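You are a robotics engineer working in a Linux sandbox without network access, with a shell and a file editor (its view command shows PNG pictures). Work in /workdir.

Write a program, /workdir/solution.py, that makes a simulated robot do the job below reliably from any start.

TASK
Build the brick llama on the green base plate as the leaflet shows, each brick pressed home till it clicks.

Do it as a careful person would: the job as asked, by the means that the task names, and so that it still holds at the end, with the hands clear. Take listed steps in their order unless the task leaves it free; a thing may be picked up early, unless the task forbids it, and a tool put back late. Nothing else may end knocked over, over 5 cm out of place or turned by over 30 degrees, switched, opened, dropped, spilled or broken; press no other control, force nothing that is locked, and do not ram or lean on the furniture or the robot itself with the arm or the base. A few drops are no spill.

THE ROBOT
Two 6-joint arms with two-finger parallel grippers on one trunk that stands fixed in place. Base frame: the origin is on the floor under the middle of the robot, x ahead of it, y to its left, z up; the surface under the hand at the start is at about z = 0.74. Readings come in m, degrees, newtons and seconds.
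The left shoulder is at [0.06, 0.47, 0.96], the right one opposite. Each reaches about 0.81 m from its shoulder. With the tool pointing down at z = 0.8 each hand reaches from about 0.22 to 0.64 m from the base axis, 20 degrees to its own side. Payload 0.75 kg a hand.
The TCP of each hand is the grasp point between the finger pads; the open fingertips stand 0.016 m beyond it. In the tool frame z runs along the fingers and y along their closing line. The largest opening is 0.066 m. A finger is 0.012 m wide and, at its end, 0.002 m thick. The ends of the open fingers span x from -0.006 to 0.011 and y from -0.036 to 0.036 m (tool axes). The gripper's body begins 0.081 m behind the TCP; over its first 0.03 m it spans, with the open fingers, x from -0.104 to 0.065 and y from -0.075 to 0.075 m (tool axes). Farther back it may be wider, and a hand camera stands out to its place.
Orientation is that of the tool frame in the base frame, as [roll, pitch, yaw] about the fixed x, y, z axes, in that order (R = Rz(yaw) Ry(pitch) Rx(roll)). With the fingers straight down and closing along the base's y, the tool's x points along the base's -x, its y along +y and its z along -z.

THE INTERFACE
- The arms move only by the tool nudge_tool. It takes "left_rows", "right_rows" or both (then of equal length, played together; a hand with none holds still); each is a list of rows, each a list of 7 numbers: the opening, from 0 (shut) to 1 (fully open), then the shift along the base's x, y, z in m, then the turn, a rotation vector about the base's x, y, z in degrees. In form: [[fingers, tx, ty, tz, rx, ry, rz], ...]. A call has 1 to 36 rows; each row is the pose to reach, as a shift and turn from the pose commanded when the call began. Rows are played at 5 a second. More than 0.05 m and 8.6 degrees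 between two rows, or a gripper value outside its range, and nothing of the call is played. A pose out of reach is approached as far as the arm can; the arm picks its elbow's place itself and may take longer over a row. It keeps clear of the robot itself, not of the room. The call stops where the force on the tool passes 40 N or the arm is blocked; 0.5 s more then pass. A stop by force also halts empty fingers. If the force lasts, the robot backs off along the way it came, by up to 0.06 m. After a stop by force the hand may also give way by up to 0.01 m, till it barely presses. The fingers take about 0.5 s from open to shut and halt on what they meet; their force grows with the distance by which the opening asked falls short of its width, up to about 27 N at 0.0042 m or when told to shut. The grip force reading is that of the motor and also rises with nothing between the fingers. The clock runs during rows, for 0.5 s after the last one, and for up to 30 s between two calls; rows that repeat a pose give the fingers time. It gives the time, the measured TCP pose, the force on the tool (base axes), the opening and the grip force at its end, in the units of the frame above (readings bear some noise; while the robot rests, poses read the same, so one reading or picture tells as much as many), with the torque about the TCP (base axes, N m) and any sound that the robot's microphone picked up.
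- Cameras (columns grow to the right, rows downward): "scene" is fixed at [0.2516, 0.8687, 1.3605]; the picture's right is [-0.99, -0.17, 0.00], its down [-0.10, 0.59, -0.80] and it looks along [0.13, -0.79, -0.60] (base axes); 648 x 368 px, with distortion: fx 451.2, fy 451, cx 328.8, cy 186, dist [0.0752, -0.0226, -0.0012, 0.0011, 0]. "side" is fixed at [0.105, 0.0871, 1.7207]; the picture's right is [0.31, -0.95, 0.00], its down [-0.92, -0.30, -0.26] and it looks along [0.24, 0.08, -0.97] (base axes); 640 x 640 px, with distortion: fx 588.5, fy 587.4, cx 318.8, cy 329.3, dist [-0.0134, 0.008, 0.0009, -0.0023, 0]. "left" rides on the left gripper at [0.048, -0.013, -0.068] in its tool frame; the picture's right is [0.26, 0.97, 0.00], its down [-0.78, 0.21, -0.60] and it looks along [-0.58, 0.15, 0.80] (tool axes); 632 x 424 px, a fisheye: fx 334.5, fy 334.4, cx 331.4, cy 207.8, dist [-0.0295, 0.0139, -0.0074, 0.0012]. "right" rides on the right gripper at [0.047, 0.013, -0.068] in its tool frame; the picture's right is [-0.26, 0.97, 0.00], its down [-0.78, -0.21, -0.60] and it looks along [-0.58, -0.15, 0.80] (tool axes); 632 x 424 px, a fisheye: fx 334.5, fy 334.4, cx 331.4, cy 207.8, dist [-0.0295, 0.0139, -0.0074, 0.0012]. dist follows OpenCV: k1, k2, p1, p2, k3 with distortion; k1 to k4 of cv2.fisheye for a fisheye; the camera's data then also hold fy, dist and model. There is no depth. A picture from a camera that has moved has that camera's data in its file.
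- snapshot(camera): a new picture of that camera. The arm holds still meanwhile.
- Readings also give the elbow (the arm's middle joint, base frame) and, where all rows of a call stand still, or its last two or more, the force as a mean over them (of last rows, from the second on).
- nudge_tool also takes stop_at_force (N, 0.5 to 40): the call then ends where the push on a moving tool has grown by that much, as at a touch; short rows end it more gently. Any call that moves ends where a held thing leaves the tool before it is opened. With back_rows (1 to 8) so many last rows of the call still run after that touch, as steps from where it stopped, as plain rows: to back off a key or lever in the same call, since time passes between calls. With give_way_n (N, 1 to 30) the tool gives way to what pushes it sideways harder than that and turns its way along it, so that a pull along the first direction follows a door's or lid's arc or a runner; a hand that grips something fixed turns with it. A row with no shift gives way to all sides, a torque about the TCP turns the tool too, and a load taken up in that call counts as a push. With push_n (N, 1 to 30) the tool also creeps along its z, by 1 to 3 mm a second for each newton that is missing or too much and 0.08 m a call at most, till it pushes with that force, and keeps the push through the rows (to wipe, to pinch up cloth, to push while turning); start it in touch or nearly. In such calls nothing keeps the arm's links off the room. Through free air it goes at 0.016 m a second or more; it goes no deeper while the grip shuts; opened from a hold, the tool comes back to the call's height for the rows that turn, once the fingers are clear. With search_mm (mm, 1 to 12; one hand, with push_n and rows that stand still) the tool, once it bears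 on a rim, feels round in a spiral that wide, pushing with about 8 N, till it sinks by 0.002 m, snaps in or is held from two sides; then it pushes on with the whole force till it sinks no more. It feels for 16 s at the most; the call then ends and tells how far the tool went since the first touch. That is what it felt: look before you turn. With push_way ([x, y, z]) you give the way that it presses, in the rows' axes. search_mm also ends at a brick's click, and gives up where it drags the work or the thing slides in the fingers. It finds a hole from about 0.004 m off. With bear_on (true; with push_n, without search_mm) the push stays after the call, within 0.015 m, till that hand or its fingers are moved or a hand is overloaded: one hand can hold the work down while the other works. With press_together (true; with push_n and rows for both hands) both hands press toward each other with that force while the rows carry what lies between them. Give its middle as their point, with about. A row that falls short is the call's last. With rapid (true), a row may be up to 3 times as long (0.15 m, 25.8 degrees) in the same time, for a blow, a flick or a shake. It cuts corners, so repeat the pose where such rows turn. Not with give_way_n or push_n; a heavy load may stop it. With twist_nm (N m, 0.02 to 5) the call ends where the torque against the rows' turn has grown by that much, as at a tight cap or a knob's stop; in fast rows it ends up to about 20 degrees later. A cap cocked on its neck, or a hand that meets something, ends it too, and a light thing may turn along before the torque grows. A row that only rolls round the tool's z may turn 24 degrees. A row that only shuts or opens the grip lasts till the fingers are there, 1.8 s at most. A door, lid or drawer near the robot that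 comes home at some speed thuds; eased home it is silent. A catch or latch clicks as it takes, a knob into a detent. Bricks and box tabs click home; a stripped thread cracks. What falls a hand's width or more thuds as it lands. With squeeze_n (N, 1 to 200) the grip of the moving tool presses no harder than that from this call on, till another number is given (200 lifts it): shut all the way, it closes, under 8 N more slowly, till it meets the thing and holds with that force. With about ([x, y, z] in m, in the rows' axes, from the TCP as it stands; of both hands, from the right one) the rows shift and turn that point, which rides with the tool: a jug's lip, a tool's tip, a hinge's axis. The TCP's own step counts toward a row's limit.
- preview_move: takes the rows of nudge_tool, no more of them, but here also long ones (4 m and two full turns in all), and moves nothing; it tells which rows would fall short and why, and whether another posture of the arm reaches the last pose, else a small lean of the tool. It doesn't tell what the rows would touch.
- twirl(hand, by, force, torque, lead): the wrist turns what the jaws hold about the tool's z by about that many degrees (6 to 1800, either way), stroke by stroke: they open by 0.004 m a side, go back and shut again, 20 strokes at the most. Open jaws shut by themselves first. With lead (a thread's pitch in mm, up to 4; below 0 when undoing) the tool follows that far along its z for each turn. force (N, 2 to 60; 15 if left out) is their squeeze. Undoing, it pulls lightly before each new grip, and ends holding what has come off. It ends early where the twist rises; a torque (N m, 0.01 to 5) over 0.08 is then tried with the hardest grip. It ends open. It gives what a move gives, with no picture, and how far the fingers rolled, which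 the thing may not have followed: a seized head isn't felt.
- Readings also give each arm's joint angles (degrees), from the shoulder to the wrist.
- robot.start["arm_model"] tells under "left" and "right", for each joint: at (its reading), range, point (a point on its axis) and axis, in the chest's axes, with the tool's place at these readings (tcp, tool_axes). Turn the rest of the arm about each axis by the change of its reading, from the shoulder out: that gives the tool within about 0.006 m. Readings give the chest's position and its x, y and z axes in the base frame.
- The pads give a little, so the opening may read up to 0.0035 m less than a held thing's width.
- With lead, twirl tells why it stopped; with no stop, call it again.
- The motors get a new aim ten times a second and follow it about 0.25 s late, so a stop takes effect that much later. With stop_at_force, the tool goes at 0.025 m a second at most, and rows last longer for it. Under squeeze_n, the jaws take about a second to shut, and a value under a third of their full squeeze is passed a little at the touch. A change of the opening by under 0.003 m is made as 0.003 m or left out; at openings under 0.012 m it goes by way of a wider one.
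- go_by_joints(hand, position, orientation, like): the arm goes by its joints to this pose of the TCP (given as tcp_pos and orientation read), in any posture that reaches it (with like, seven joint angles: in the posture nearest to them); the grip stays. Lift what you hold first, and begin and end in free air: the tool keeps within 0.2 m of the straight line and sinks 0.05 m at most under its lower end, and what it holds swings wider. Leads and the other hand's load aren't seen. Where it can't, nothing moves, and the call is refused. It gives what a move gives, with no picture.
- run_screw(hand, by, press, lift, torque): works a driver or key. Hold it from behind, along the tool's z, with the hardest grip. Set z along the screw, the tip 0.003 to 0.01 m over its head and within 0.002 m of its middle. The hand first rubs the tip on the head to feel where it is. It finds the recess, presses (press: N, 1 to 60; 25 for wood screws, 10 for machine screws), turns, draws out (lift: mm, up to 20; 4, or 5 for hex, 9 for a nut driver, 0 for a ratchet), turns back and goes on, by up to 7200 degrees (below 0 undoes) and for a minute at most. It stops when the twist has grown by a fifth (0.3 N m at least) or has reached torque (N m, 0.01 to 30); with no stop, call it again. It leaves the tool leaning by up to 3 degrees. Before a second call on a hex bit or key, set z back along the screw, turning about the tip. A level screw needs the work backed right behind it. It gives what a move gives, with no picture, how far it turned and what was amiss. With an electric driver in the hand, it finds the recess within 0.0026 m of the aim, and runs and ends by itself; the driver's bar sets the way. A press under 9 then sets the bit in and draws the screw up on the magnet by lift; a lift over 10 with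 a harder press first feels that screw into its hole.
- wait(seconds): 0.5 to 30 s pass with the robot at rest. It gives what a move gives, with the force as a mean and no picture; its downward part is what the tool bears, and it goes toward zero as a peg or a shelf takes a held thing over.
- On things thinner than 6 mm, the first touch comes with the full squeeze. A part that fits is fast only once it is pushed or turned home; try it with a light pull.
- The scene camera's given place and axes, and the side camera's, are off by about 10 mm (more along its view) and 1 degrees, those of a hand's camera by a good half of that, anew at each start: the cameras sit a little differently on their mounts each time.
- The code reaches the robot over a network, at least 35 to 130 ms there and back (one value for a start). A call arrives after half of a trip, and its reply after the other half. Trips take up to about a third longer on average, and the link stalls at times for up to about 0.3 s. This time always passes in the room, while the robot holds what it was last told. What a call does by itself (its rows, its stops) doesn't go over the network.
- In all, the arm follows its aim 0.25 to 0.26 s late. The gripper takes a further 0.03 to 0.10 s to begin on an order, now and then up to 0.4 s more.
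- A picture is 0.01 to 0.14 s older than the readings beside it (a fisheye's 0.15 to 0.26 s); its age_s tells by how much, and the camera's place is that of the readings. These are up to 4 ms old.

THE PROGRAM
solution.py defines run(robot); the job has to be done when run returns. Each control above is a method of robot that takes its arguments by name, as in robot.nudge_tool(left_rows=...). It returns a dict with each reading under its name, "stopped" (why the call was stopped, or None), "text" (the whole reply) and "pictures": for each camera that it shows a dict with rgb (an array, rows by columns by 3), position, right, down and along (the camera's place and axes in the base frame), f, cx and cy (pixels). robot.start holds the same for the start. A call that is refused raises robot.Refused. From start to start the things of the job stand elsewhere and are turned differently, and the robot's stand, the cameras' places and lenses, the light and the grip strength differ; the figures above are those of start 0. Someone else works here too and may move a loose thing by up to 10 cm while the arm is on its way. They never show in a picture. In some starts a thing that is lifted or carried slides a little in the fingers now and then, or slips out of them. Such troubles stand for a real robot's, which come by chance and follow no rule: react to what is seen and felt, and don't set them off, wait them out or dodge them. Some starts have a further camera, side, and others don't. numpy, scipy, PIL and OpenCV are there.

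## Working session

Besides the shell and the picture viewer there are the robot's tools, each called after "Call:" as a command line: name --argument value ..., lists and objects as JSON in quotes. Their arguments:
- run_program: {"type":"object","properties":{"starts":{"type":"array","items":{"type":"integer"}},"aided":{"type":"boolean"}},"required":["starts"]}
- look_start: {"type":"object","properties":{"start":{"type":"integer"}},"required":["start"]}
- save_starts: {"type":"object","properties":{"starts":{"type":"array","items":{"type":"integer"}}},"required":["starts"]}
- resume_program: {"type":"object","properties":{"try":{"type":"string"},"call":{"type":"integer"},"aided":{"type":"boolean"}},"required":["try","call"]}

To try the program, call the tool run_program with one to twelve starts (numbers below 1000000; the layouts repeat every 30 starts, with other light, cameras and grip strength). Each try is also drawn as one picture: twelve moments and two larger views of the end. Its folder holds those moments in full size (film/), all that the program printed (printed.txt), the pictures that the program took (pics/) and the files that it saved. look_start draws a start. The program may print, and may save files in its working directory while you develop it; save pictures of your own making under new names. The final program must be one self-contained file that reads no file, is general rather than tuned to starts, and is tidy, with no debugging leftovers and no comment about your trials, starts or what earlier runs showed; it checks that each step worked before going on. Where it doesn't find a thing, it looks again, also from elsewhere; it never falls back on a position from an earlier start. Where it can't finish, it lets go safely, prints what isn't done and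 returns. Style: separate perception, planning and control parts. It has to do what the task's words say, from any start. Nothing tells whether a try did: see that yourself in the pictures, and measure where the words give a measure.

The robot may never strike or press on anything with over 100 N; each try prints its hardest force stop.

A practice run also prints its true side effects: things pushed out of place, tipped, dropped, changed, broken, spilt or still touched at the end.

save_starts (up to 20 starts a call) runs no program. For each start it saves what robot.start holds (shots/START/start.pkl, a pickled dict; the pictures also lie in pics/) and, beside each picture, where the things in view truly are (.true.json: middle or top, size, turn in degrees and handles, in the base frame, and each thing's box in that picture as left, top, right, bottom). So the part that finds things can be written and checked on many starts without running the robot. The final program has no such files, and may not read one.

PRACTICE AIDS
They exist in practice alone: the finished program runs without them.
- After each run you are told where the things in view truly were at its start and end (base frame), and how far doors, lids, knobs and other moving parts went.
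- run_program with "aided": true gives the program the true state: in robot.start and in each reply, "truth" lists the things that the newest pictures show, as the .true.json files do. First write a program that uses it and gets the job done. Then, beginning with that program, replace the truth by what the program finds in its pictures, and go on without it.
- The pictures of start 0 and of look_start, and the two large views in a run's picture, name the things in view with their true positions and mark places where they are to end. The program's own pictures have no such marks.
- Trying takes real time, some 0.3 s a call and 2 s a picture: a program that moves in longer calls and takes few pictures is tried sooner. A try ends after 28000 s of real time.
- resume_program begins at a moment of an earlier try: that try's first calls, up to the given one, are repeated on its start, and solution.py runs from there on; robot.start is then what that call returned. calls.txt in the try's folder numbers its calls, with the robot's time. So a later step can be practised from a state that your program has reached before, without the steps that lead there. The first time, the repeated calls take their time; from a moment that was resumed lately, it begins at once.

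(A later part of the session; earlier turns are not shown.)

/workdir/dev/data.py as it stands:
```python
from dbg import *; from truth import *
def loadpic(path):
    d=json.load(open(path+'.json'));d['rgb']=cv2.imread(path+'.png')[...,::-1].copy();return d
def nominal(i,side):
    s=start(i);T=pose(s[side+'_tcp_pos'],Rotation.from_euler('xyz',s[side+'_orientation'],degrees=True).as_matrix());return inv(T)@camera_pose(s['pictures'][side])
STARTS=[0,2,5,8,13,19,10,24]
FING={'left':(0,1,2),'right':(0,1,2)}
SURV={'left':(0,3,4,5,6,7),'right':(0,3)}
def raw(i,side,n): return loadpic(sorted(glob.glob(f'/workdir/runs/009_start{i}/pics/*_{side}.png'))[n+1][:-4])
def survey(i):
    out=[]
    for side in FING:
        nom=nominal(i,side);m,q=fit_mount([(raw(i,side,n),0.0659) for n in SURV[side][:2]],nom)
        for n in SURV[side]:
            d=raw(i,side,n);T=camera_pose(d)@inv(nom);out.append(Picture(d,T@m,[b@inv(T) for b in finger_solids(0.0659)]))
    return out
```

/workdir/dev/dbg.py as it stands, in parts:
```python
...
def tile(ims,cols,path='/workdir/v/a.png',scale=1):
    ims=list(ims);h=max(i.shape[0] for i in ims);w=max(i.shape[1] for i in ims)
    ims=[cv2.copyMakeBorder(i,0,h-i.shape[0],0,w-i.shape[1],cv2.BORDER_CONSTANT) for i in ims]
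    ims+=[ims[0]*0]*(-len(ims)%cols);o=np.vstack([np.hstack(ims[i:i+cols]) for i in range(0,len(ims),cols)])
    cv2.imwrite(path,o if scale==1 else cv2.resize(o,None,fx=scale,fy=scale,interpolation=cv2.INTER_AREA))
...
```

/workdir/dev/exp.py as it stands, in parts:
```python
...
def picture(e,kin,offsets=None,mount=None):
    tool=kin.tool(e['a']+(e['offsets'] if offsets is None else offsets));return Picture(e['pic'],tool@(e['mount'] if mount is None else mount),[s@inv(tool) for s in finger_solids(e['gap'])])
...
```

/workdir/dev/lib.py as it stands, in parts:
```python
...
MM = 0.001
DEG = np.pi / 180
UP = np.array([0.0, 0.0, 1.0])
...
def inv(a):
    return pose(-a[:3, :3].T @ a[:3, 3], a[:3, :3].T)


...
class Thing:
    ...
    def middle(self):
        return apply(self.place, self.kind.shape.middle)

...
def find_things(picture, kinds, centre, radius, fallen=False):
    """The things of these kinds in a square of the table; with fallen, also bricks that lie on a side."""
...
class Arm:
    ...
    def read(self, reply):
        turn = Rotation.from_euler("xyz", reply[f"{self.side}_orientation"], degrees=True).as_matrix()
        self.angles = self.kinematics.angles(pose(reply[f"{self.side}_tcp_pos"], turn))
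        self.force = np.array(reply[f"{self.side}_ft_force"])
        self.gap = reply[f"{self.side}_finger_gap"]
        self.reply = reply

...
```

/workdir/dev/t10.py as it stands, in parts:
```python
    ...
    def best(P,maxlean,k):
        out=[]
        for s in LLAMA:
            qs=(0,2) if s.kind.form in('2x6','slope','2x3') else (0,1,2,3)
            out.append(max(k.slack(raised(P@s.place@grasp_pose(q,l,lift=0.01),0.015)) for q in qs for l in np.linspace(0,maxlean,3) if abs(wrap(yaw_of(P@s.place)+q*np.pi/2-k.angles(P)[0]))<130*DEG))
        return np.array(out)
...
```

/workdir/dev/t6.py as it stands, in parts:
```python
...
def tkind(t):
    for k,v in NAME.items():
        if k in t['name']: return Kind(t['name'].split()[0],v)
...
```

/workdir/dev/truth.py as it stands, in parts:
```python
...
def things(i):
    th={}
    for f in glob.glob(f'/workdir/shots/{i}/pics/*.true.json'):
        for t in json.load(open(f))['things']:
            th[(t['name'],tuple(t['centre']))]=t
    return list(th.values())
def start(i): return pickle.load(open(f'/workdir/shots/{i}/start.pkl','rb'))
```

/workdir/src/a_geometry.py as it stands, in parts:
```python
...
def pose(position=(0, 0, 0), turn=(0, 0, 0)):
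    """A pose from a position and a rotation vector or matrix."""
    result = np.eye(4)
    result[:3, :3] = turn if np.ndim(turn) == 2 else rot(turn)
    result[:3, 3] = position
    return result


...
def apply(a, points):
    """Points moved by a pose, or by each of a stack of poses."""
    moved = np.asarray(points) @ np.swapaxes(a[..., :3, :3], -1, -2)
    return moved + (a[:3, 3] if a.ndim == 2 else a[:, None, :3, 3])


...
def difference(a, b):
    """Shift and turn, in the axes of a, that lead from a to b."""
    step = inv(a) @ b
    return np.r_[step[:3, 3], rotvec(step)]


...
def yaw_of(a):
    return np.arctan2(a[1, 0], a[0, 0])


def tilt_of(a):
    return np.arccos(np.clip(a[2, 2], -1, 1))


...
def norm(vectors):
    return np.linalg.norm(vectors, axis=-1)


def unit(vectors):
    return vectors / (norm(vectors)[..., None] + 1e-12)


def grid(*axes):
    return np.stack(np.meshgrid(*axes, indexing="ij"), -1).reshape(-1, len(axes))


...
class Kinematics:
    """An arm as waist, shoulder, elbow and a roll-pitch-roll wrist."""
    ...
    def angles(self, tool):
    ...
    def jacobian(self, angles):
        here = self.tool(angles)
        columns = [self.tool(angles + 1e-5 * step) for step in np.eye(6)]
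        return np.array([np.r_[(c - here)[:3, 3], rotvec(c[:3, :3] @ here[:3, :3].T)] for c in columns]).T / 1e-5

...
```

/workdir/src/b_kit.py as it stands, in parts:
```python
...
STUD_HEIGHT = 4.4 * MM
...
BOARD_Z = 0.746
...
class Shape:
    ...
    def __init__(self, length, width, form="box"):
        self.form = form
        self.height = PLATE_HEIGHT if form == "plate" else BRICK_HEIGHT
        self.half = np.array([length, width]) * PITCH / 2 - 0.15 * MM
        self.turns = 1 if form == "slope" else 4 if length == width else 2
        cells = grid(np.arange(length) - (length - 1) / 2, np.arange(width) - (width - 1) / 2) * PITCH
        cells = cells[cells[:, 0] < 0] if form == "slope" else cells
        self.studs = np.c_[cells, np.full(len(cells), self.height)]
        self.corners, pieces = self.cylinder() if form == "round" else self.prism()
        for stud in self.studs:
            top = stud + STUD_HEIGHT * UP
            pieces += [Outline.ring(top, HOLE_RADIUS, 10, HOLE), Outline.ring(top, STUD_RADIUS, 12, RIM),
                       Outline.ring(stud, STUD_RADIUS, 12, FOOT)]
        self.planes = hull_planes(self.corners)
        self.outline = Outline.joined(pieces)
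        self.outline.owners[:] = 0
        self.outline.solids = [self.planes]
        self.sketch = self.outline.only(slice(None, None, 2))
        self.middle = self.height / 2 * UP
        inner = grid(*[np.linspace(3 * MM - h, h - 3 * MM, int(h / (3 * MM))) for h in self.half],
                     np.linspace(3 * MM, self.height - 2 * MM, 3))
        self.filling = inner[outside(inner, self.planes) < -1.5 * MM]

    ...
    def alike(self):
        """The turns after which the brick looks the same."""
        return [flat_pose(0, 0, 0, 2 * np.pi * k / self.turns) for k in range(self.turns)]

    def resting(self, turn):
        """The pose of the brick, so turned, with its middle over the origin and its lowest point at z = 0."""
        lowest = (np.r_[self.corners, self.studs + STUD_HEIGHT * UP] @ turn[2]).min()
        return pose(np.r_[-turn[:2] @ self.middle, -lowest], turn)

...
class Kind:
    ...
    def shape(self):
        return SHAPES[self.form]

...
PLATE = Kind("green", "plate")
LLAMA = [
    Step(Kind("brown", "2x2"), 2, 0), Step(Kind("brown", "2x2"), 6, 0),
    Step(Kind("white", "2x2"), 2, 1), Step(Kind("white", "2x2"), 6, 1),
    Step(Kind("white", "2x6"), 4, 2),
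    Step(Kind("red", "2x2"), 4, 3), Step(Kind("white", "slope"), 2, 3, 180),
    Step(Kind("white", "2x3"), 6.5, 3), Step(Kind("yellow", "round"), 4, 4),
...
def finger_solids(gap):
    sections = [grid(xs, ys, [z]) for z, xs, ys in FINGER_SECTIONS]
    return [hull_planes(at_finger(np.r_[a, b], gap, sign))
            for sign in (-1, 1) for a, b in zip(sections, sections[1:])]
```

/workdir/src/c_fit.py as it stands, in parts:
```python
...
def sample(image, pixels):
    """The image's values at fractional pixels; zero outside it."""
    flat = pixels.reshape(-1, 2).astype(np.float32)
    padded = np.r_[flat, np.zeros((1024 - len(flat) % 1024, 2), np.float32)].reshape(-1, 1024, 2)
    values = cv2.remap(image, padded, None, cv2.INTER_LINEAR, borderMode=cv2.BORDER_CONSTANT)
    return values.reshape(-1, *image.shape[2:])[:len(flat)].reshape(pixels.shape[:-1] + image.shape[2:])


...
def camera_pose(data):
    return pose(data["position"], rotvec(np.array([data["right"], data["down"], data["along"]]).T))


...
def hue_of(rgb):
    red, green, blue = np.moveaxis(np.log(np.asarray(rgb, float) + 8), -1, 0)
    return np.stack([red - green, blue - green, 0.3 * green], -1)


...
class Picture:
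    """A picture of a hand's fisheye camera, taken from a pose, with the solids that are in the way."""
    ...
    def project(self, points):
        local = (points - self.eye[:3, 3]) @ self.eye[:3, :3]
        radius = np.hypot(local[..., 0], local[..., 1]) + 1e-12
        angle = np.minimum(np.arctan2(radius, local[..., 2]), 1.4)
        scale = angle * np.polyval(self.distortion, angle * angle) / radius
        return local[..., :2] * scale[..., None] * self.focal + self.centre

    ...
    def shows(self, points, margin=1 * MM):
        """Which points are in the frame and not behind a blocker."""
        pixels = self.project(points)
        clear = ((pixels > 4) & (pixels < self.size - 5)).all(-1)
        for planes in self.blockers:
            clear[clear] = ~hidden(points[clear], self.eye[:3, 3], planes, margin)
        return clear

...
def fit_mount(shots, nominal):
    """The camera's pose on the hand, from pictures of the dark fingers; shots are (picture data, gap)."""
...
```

View /workdir/v/a.png

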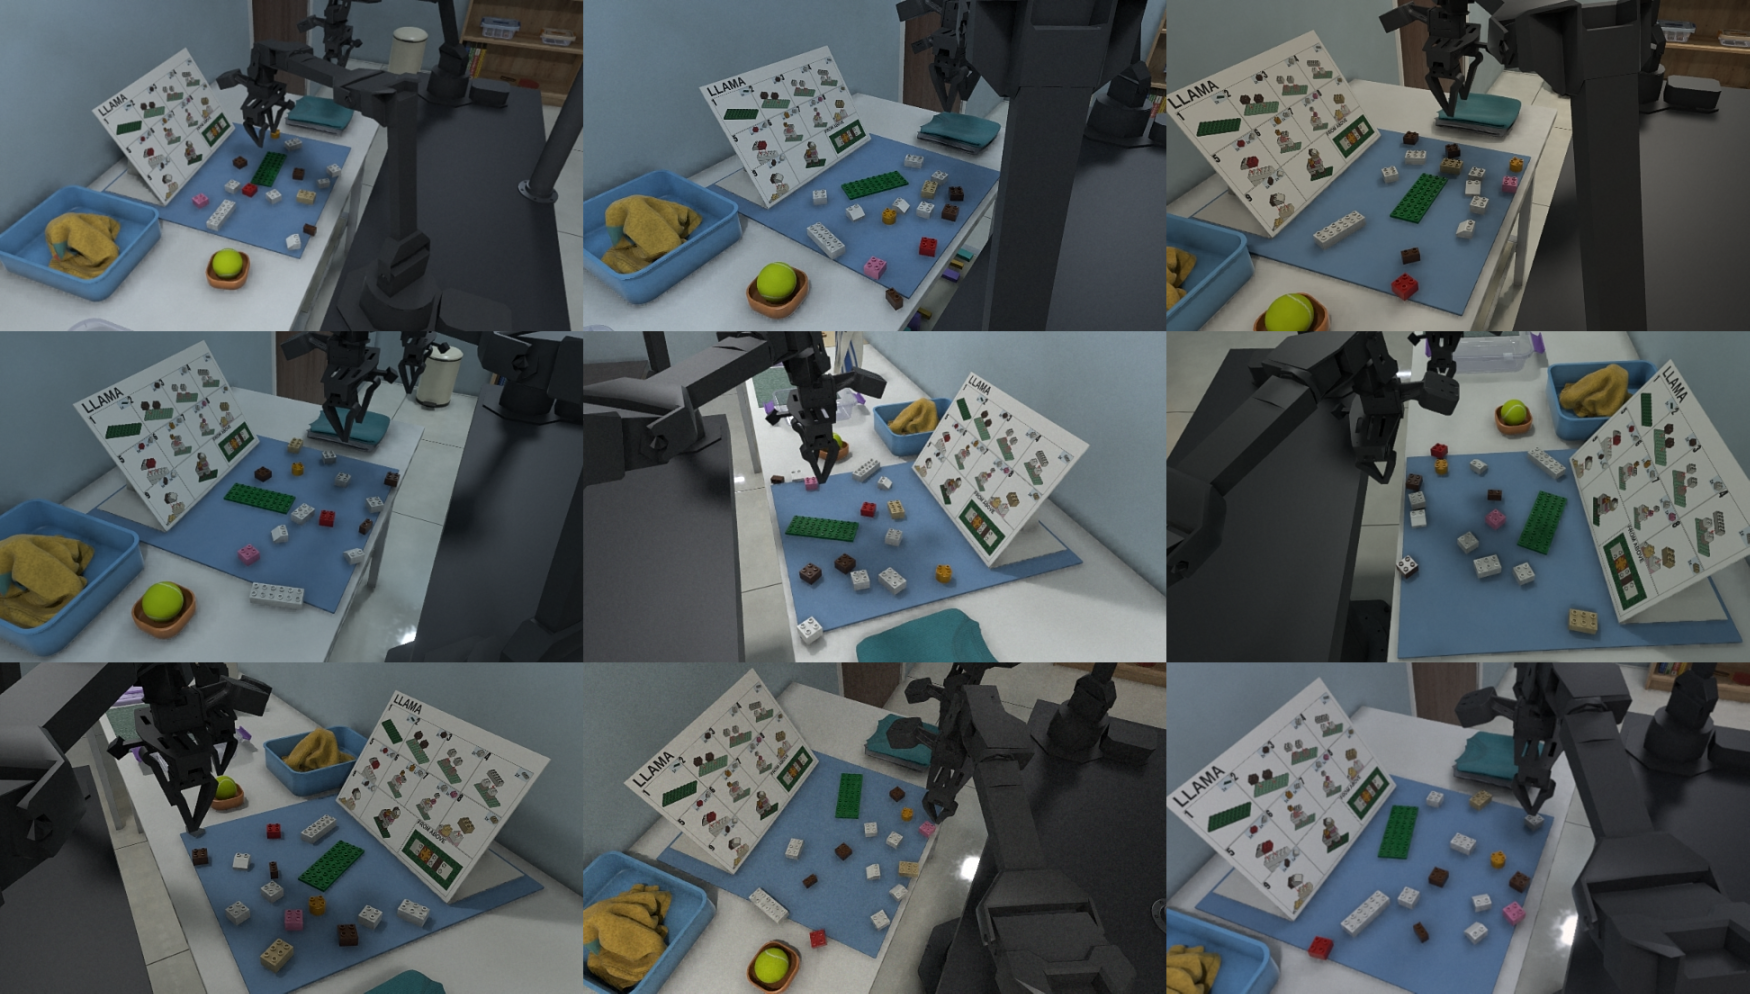

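```bash
cd /workdir/dev && cat > t13.py <<'E'
from exp import *; from truth import *
log=pickle.load(open('../runs/013_start1/log.pkl','rb'));K=[Kinematics(start(1),s) for s in('left','right')]
for name in('fast','mid','slow','small','big'):
    L=np.array([e['aim']-e['q'] for e in log if e['tag']==name]);q=np.array([e['q'] for e in log if e['tag']==name])
    for a in (0,1):
        J=K[a].jacobian(q[0,a]);w=q[0,a,0];R=rot((0,0,-w));D=(L[:,a]-L[:,a].mean(0))@J.T
        print(name,a,'rad/tan/z sd',(D[:,:3]@R.T).std(0,ddof=1)*1e3,'mean lag',L[:,a].mean(0)/DEG,'sd',L[:,a].std(0,ddof=1)/DEG)
print(J[:3]*1e3*DEG, q[0]/DEG, K[0].limits/DEG,K[0].upper,K[0].fore,K[0].hand)
for e in log:
    if e['tag'] in('mid','slow'): print(e['tag'],(e['aim']-e['q']).ravel()/DEG)
E
python t13.py; cat ../runs/009_start2/solution.py; tail -3 ../runs/012_start0/calls.txt | cut -c1-300
```

```text
fast 0 rad/tan/z sd [0.31 0.27 0.36] mean lag [-0.06  0.84 -0.2   0.69 -0.01 -0.44] sd [0.04 0.11 0.14 0.11 0.13 0.12]
fast 1 rad/tan/z sd [0.23 0.37 0.37] mean lag [ 0.47  1.54 -0.74 -0.69  0.05  0.92] sd [0.08 0.09 0.17 0.11 0.23 0.14]
mid 0 rad/tan/z sd [0.23 0.37 0.56] mean lag [-0.06  0.92 -0.29  0.79  0.06 -0.41] sd [0.05 0.06 0.09 0.12 0.08 0.05]
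mid 1 rad/tan/z sd [0.37 0.43 0.65] mean lag [ 0.36  1.43 -0.56 -0.54 -0.18  0.67] sd [0.05 0.1  0.13 0.21 0.16 0.12]
slow 0 rad/tan/z sd [0.27 0.28 0.3 ] mean lag [-0.05  1.03 -0.52  0.82  0.32 -0.35] sd [0.04 0.08 0.13 0.1  0.13 0.07]
slow 1 rad/tan/z sd [0.51 0.39 0.59] mean lag [ 0.38  1.46 -0.75 -0.62  0.03  0.71] sd [0.04 0.06 0.14 0.15 0.12 0.09]
small 0 rad/tan/z sd [0.35 0.24 0.38] mean lag [-0.04  1.02 -0.5   0.68  0.31 -0.41] sd [0.02 0.08 0.16 0.06 0.16 0.11]
small 1 rad/tan/z sd [0.24 0.25 0.37] mean lag [ 0.45  1.44 -0.6  -0.66 -0.1   0.85] sd [0.07 0.12 0.21 0.1  0.24 0.12]
big 0 rad/tan/z sd [0.35 0.56 0.66] mean lag [-0.04  0.93 -0.31  0.76  0.12 -0.4 ] sd [0.08 0.07 0.16 0.11 0.2  0.13]
big 1 rad/tan/z sd [0.27 0.46 0.39] mean lag [ 0.47  1.55 -0.69 -0.65 -0.02  0.94] sd [0.08 0.08 0.1  0.17 0.12 0.18]
[[-4.68 -1.31 -4.72 -1.76 -2.88  0.  ]
 [ 6.64 -0.91 -3.28  2.58 -1.96  0.  ]
 [ 0.   -8.12 -4.77  0.06 -0.05  0.  ]] [[-35.49 -50.75  76.47  -0.68  63.22  -5.08]
 [ 34.76 -51.11  76.71   1.18  63.59  24.14]] [[-175.    175.  ]
 [-182.78   -8.78]
 [  -9.21  166.79]
 [-174.97  175.03]
 [-105.05  125.95]
 [-175.05  174.95]] 0.3058483447723725 0.2999876830804892 0.19972375922758914
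mid [-0.06  0.99 -0.37  0.74  0.13 -0.43  0.44  1.4  -0.43 -0.95 -0.43  0.81]
mid [-0.1   0.97 -0.37  0.75  0.14 -0.39  0.32  1.45 -0.59 -0.33 -0.18  0.6 ]
mid [-0.01  0.83 -0.39  0.79  0.15 -0.43  0.33  1.45 -0.7  -0.55  0.11  0.5 ]
mid [ 0.03  0.89 -0.28  0.58  0.01 -0.4   0.33  1.48 -0.57 -0.25 -0.14  0.61]
mid [-0.07  0.99 -0.29  0.77  0.01 -0.45  0.33  1.35 -0.35 -0.47 -0.35  0.8 ]
mid [-0.06  0.86 -0.22  1.01  0.03 -0.44  0.34  1.27 -0.49 -0.58 -0.19  0.54]
mid [-0.05  0.94 -0.29  0.79  0.05 -0.43  0.39  1.39 -0.68 -0.67 -0.1   0.73]
mid [-0.12  0.89 -0.14  0.9  -0.09 -0.29  0.41  1.62 -0.72 -0.55 -0.17  0.76]
slow [ 0.    0.93 -0.38  0.77  0.21 -0.39  0.31  1.49 -0.86 -0.58  0.07  0.52]
slow [-0.04  1.14 -0.64  0.82  0.45 -0.23  0.42  1.43 -0.89 -0.75  0.16  0.65]
slow [-0.09  1.09 -0.7   0.83  0.49 -0.29  0.36  1.48 -0.81 -0.46 -0.    0.72]
slow [-0.14  0.92 -0.33  1.03  0.09 -0.34  0.37  1.51 -0.62 -0.45 -0.19  0.79]
slow [-0.05  1.03 -0.46  0.7   0.32 -0.35  0.42  1.56 -0.88 -0.74  0.06  0.74]
slow [-0.06  1.03 -0.57  0.82  0.34 -0.47  0.41  1.39 -0.71 -0.86  0.13  0.78]
slow [-0.03  1.05 -0.56  0.72  0.3  -0.33  0.38  1.39 -0.49 -0.61 -0.11  0.72]
slow [-0.02  1.08 -0.52  0.88  0.36 -0.42  0.4   1.46 -0.75 -0.49  0.09  0.76]
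import sys; sys.path.insert(0,'/workdir/dev')
from exp import *
def viewpoint(A,P,D,heading):
    ray=A.mount[:3,:3]@unit(np.array([0,-0.28,1.]))
    for lean in range(-20,31,5):
        R=tool_axes(heading*DEG,lean*DEG);T=pose(P-R@(A.mount[:3,3]+D*ray),R)
        if A.kinematics.reaches(T,0.02): return T
def run(robot):
    arms=[DArm(robot,s) for s in('left','right')];DArm.verbose=False
    def park(A): A.follow(A.line(tool_at((0.30,0.45*(1 if A.side=='left' else -1),1.02),0),0.04))
    park(arms[1])
    for A,ys in zip(arms,((0.16,0.38),(0.0,-0.2))):
        for k,(x,y) in enumerate([(x,ys[0]) for x in(0.33,0.47,0.60)]+[(x,ys[1]) for x in(0.58,0.45,0.32)]):
            T=viewpoint(A,np.array([x,y,0.76]),0.22,0)
            A.follow(A.line(T,0.04),rest=2);A.tag='survey';A.snapshot()
            if k==0:
                A.tag='fingers'
                for g in(0.6,0.25): A.grip(g);A.snapshot()
                A.opening=1
        park(A)
    save()
46 65.5 s nudge_tool
47 67.5 s nudge_tool
48 67.5 s snapshot
```

```bash
cd /workdir
cat > src/e_calibrate.py <<'E'


class Eye:
    """Where an arm's tool and camera truly are, given the angles that its motors read."""

    def __init__(self, kinematics, mount):
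        self.kinematics = kinematics
        self.mount = mount
        self.errors = np.zeros(12)

    @property
    def offsets(self):
        return self.errors[:6]

    def tool(self, angles):
        return self.kinematics.tool(angles + self.offsets)

    def camera(self, angles):
        return self.tool(angles) @ self.mount @ pose(self.errors[6:9], self.errors[9:])


@dataclass(eq=False)
class Shot:
    """A picture with the arm's readings, and the things found in it."""

    eye: Eye
    angles: np.ndarray
    picture: Picture
    things: list = field(default_factory=list)

    def correct(self):
        """Moves the picture and its things to where the eye's present errors put them."""
        change = self.eye.camera(self.angles) @ inv(self.picture.eye)
        self.picture.eye = change @ self.picture.eye
        self.picture.blockers = [planes @ inv(change) for planes in self.picture.blockers]
        for thing in self.things:
            thing.place = change @ thing.place


def landmarks_of(shots):
    """Groups the clear findings of the shots by thing, as lists of (number of the shot, thing, its place)."""
    findings = [(k, t) for k, shot in enumerate(shots) for t in shot.things if t.evidence > 15 and t.quality > 0.45]
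    groups = []
    for k, thing in sorted(findings, key=lambda finding: -finding[1].evidence):
        options = []
        for group in groups:
            _, first, there = group[0]
            if first.kind == thing.kind and all(k != other for other, _, _ in group):
                place = thing.kind.shape.turned_like(thing.place, there)
                step = difference(there, place)
                options.append((norm(step[:2]) / (35 * MM) + abs(step[5]) / (25 * DEG), group, place))
        misfit, group, place = min(options, key=lambda option: option[0], default=(2, None, None))
        if misfit < 1:
            group.append((k, thing, place))
        else:
            groups.append([(k, thing, thing.place)])
    return groups


def calibrate(shots):
    """Finds the joint and mount errors with which all shots show the same things, lying on the board."""
    eyes = list(dict.fromkeys(shot.eye for shot in shots))
    groups = landmarks_of(shots)
    if not groups:
        return np.inf
    sightings = [(k, n, thing.kind.shape.box[[0, 3, 5, 6]], place)
                 for n, group in enumerate(groups) for k, thing, place in group]
    which_shot, which_group, corners = (np.array([sighting[i] for sighting in sightings]) for i in range(3))
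    rays = unit(np.array([apply(inv(shots[k].picture.eye) @ place, box) for k, _, box, place in sightings]))
    error_size = np.tile(np.repeat([2 * DEG, 0.7 * MM, 0.3 * DEG], [6, 3, 3]), len(eyes))
    count = len(error_size)

    def misfit(values, width):
        for eye, errors in zip(eyes, values[:count].reshape(-1, 12)):
            eye.errors = errors
        marks = values[count:].reshape(-1, 6)
        turns = Rotation.from_euler("xyz", marks[:, 3:]).as_matrix()
        points = corners @ turns[which_group].transpose(0, 2, 1) + marks[which_group, None, :3]
        cameras = np.array([inv(shot.eye.camera(shot.angles)) for shot in shots])
        seen = (unit(apply(cameras[which_shot], points)) - rays).reshape(len(rays), -1) / 0.002
        lying = (marks[:, 2:5] - [BOARD_Z, 0, 0]) / [0.4 * MM, 0.5 * DEG, 0.5 * DEG]
        softened = [part / np.sqrt(1 + (norm(part)[:, None] / width) ** 2) for part in (seen, lying)]
        return np.r_[softened[0].ravel(), softened[1].ravel(), values[:count] / error_size]

    values = np.r_[np.concatenate([eye.errors for eye in eyes]),
                   np.ravel([(*group[0][2][:2, 3], BOARD_Z, 0, 0, yaw_of(group[0][2])) for group in groups])]
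    for width in (100, 15, 4):
        values = least_squares(misfit, values, x_scale=0.01, max_nfev=8, args=(width,)).x
    rest = misfit(values, np.inf)[:rays.size].reshape(len(rays), -1)
    for shot in shots:
        shot.correct()
    return np.median(norm(rest))
E
python - <<'E'
import re
p='/workdir/src/b_kit.py';s=open(p).read()
s=s.replace('''        self.middle = self.height / 2 * UP
''','''        self.middle = self.height / 2 * UP
        self.box = grid(*np.c_[-self.half, self.half], [0, self.height + STUD_HEIGHT])
''')
s=s.replace('''    def resting(self, turn):''','''    def turned_like(self, place, other):
        """Of the poses that look like place, the one that is turned most like the other."""
        return max((place @ turn for turn in self.alike()), key=lambda p: (p[:3, :3] * other[:3, :3]).sum())

    def resting(self, turn):''')
open(p,'w').write(s)
E
cat dev/build.sh; dev/build.sh; cd dev; cat > t14.py <<'E'
from t6 import *
KINDS=list(dict.fromkeys([s.kind for s in LLAMA]))+[PLATE]
def load(i):
    log=[e for e in pickle.load(open(f'/workdir/runs/009_start{i}/log.pkl','rb')) if e['kind']=='pic' and e['tag']=='survey'];shots=[]
    for side in('left','right'):
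        L=[e for e in log if e['side']==side];m,q=fit_mount([(e['pic'],e['gap']) for e in L[:2]],nominal(i,side));eye=Eye(Kinematics(start(i),side),m)
        for e in L:
            T=eye.tool(e['a']);p=Picture(e['pic'],eye.camera(e['a']),[b@inv(T) for b in finger_solids(e['gap'])])
            shots.append(Shot(eye,e['a'],p,find_things(p,KINDS,p.eye[:2,3]+[0.07,0],0.22)))
    return shots
if __name__=='__main__':
  for i in map(int,sys.argv[1:]):
    import os
    f=f'/tmp/shots{i}.pkl'
    if not os.path.exists(f): pickle.dump(load(i),open(f,'wb'))
    shots=pickle.load(open(f,'rb'));t0=time.time();eyes=list(dict.fromkeys(s.eye for s in shots))
    for e in eyes: print(i,calibrate([s for s in shots if s.eye is e]),e.errors[:6]/DEG,fmt(e.errors[6:]))
    print(calibrate(shots),time.time()-t0,len(shots))
    for e in eyes: print('   ',e.errors[:6]/DEG,fmt(e.errors[6:]))
    tr=[(tkind(t),t) for t in things(i) if tkind(t)];E=[]
    for g in landmarks_of(shots):
        t=g[0][1];k,tt=min(tr,key=lambda a:norm(t.middle[:2]-a[1]['centre'][:2]))
        E.append(np.r_[(t.middle[:2]-tt['centre'][:2])*1e3,(t.place[2,3]-tt['foot_top_z'][0])*1e3,tilt_of(t.place)/DEG-tt['tilt'],len(g),k==t.kind])
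    print(np.array(E).T.round(1))
E
ls ../runs/009_start*/log.pkl; (python t14.py 2 5 > /tmp/o1 &  python t14.py 13 19 > /tmp/o2; wait); sleep 20; cat /tmp/o1 /tmp/o2
```

```text
#!/bin/bash
cd /workdir; cat src/*.py > dev/lib.py; python3 -m py_compile dev/lib.pyls: cannot access '../runs/009_start*/log.pkl': No such file or directory
Traceback (most recent call last):
Traceback (most recent call last):
  File "/workdir/dev/t14.py", line 15, in <module>
    if not os.path.exists(f): pickle.dump(load(i),open(f,'wb'))
                                          ~~~~^^^
  File "/workdir/dev/t14.py", line 15, in <module>
    if not os.path.exists(f): pickle.dump(load(i),open(f,'wb'))
                                          ~~~~^^^
  File "/workdir/dev/t14.py", line 4, in load
    log=[e for e in pickle.load(open(f'/workdir/runs/009_start{i}/log.pkl','rb')) if e['kind']=='pic' and e['tag']=='survey'];shots=[]
                                ~~~~^^^^^^^^^^^^^^^^^^^^^^^^^^^^^^^^^^^^^^^^^^^^
  File "/workdir/dev/t14.py", line 4, in load
    log=[e for e in pickle.load(open(f'/workdir/runs/009_start{i}/log.pkl','rb')) if e['kind']=='pic' and e['tag']=='survey'];shots=[]
                                ~~~~^^^^^^^^^^^^^^^^^^^^^^^^^^^^^^^^^^^^^^^^^^^^
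FileNotFoundError: [Errno 2] No such file or directory: '/workdir/runs/009_start2/log.pkl'
FileNotFoundError: [Errno 2] No such file or directory: '/workdir/runs/009_start13/log.pkl'
```

```bash
cd /workdir/dev; python - <<'E'
s=open('t14.py').read()
a=s.index("    log=[");b=s.index("        for e in L:")
s=s[:a]+'''    shots=[]
    for side in('left','right'):
        K=Kinematics(start(i),side);nom=nominal(i,side);L=[dict(pic=raw(i,side,n),gap=0.0659) for n in SURV[side]]
        for e in L: e['a']=K.angles(camera_pose(e['pic'])@inv(nom))
        m,q=fit_mount([(e['pic'],e['gap']) for e in L[:2]],nom);eye=Eye(K,m)
'''+s[b:]
open('t14.py','w').write(s)
E
export OMP_NUM_THREADS=1 OPENBLAS_NUM_THREADS=1; python t14.py 2 5 > /tmp/o1 2>&1 &  python t14.py 13 19 > /tmp/o2 2>&1; wait; cat /tmp/o1 /tmp/o2
```

```text
2 1.7761776123318354 [ 0.02 -0.1   0.36  3.82  0.6  -1.38]  -0.08  -0.14   0.89   0.32  -0.08  -0.08
2 0.8356818847874479 [-0.    0.39 -1.4   0.73  1.95  1.61]   0.22   0.07   0.92   0.34  -0.05  -0.03
1.258406328820318 2.385986328125 8
    [-0.78 -0.09  0.36  3.83  0.61 -1.39]  -0.07  -0.14   0.86   0.33  -0.07  -0.07
    [-0.04  0.33 -1.3   0.74  1.95  1.61]   0.21   0.07   0.91   0.34  -0.05  -0.03
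[[ -4.6  -5.2  -4.6  -4.3  -4.7  -4.8  -3.   -5.1   4.6  -5.2  -5.1  -3.9  -5.3  25.   -4.2  -5.9  -7.1  -5.4]
 [  3.6   4.4   3.2   2.7   2.5   3.1   5.1   3.1   1.7   3.7   3.2   4.5   3.5  -3.8   2.9   2.3   1.4   3.2]
 [ -0.3   0.7  -0.4  -0.9  -1.2  -1.1  -0.9   0.3  -1.6   0.7   0.7   1.6   1.2   0.3  -0.3  -1.9 -11.2   0.6]
 [  0.    0.6   0.3   0.6   1.2   0.9   0.4   2.9   2.9   1.4   1.3   1.7   0.9   1.9   0.3   1.    4.4   0.7]
 [  2.    4.    2.    1.    1.    1.    3.    1.    1.    2.    1.    3.    2.    1.    2.    1.    1.    1. ]
 [  1.    1.    1.    1.    1.    1.    1.    1.    0.    1.    1.    1.    1.    0.    1.    1.    0.    1. ]]
5 1.0677423897624094 [ 0.02  0.16 -0.47 -0.64 -0.3  -3.46]  -0.01  -0.27   0.67   0.17   0.20   0.05
5 0.8128354630366537 [-0.01 -0.23  0.39 -2.06 -0.28 -2.05]   0.16   0.34   0.64   0.30   0.02  -0.07
1.1095310418958986 3.5462265014648438 8
    [ 0.23  0.15 -0.45 -0.64 -0.32 -3.46]   0.03  -0.24   0.65   0.19   0.21   0.05
    [ 0.72  0.36 -0.55 -2.45 -0.15 -2.02]   0.16   0.41   0.83   0.32  -0.00  -0.09
[[ 1.8  1.5  2.6  2.   2.1  2.3  2.1  0.4  1.3  1.9  2.3  1.9  9.7  2.5  6.1  1.7  0.5  1.8 -4.9]
 [-1.2  1.1 -1.9 -1.1 -1.4 -0.8 -0.6 -0.3 -1.6 -1.1 -1.3  0.1  0.6 -1.6  8.  -1.3 -0.7 -0.4  3. ]
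 [-0.1 -1.2 -0.3 -1.1 -0.4 -0.9 -0.9 -0.9 -1.3  4.1  3.8 -1.3 -1.2 -2.   3.8 -0.   3.7  1.4 -2. ]
 [ 0.5  0.5  0.6  0.7  0.2  0.8  0.6  2.5  0.4 -1.6 -0.9  1.   0.7  4.8 -1.7  0.7  1.2  0.8  1. ]
 [ 4.   5.   3.   3.   2.   4.   2.   2.   4.   2.   1.   2.   1.   1.   1.   3.   1.   1.   1. ]
 [ 1.   1.   1.   1.   1.   1.   1.   1.   1.   1.   1.   1.   0.   1.   1.   1.   0.   1.   0. ]]
13 1.506618368898382 [ 0.01 -0.21  0.04 -4.04  1.93 -5.  ]   0.02  -0.41   0.82   0.06  -0.03  -0.16
13 1.3504999705122378 [-0.01 -0.26  0.76 -3.16 -0.74  1.68]   0.03  -0.01   0.27   0.10   0.00   0.04
1.739620864829276 3.119086742401123 8
    [ 1.8  -0.07 -0.1  -4.11  2.02 -4.91]   0.11  -0.54   0.61   0.03  -0.19  -0.30
    [ 1.52 -0.2   0.7  -3.64 -1.17  1.65]   0.04   0.11   0.30   0.11  -0.00   0.03
[[ -4.6  -4.7 -25.6  -3.7  -3.5  -5.4  -3.1  -6.   -2.6  -5.9  -2.2  -6.8  -4.8  -8.2  -6.7]
 [ -1.7   1.  -14.4  -0.9  -1.1  -0.1  -3.5  -2.1  -1.8   0.2  -5.3   2.   -0.8  10.6  -0.8]
 [ -0.   -2.3  -1.4  -0.6   0.   -0.6  -1.7   0.6  -0.2  -0.6  -1.4   4.4  -0.2   2.9   6.4]
 [  0.6   1.4   0.4   0.2   0.3   0.7   0.4   0.6   0.8   1.5   0.5   1.9   1.1   2.5  -8.7]
 [  3.    4.    2.    3.    3.    3.    1.    3.    1.    4.    1.    1.    4.    1.    1. ]
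 [  1.    1.    0.    1.    1.    1.    1.    1.    1.    1.    1.    1.    1.    0.    0. ]]
19 1.5367520704583777 [ 0.02 -0.39  0.31 -5.36 -1.84  1.5 ]  -0.03  -0.05   0.29   0.13  -0.02   0.03
19 0.7326957865591791 [-0.   -0.29  0.24 -0.72 -0.69  0.24]   0.06   0.03   0.42   0.19   0.04   0.02
1.1847681267023027 3.7828640937805176 8
    [ 1.07 -0.39  0.29 -5.36 -1.82  1.51]   0.07   0.06   0.30   0.15  -0.02   0.01
    [-0.01 -0.71  0.95 -0.79 -0.69  0.19]  -0.07  -0.01   0.48   0.20   0.06   0.07
[[  0.2  -0.3   1.6  -3.1   1.5  -0.2   1.4  -7.2   3.5   5.8   1.3  -4.1   2.    1.    0.6  -0.2  -0.9  13.1 158.4]
 [ -6.5  -7.6  -8.1  -6.3  -6.4  -6.9  -3.6  -5.8  -7.6  -5.8  -7.8 -35.4  -5.   -4.4  -8.2  -6.8  -9.8 -21.3  25.6]
 [ -1.    1.9  -0.3   2.2   0.3   0.4  -2.1  -4.2   0.8  -2.9  -1.7  -4.9  -0.1   1.9   1.    0.9  12.3 -17.5 -23.6]
 [  0.1   1.    0.9   2.    0.7   0.7   0.9   2.    0.4   0.8   0.3   2.2   1.9   1.3   2.    0.8   3.2   3.1   3.2]
 [  4.    3.    4.    3.    3.    1.    2.    1.    3.    2.    2.    1.    1.    2.    3.    2.    1.    1.    1. ]
 [  1.    1.    1.    1.    1.    1.    1.    0.    1.    1.    1.    0.    1.    1.    1.    1.    0.    0.    1. ]]
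```

```bash
cd /workdir/dev; cat > t15.py <<'E'
from t14 import *
ims=[]
for i in (2,5,13,19):
    shots=pickle.load(open(f'/tmp/shots{i}.pkl','rb'));eyes=list(dict.fromkeys(s.eye for s in shots))
    for e in eyes: calibrate([s for s in shots if s.eye is e])
    calibrate(shots)
    xs,ys=np.arange(0.2,0.85,0.002),np.arange(-0.42,0.58,0.002);P=grid(xs,ys,[BOARD_Z]);best=np.full(len(P),9.);rgb=np.zeros((len(P),3));votes=np.zeros((2,len(P)))
    for s in shots:
        p=s.picture;ok=p.shows(P,3*MM);d=norm(P-p.eye[:3,3]);c=sample(p.image,p.project(P));u=ok&(d<best);rgb[u]=c[u];best[u]=d[u]
        ok&=d<0.4;votes[0]+=ok;votes[1]+=ok&(norm(hue_of(c)-p.cast)<0.14)
    im=(255*(rgb/255)**0.7).reshape(len(xs),len(ys),3)[::-1,::-1,::-1].astype(np.uint8)
    m=(votes[1]/np.maximum(votes[0],1)).reshape(len(xs),len(ys))[::-1,::-1]
    ims+=[im,np.dstack([(m*255).astype(np.uint8)]*3)]
tile(ims,4)
E
python t15.py
```

```text
(no output)
```

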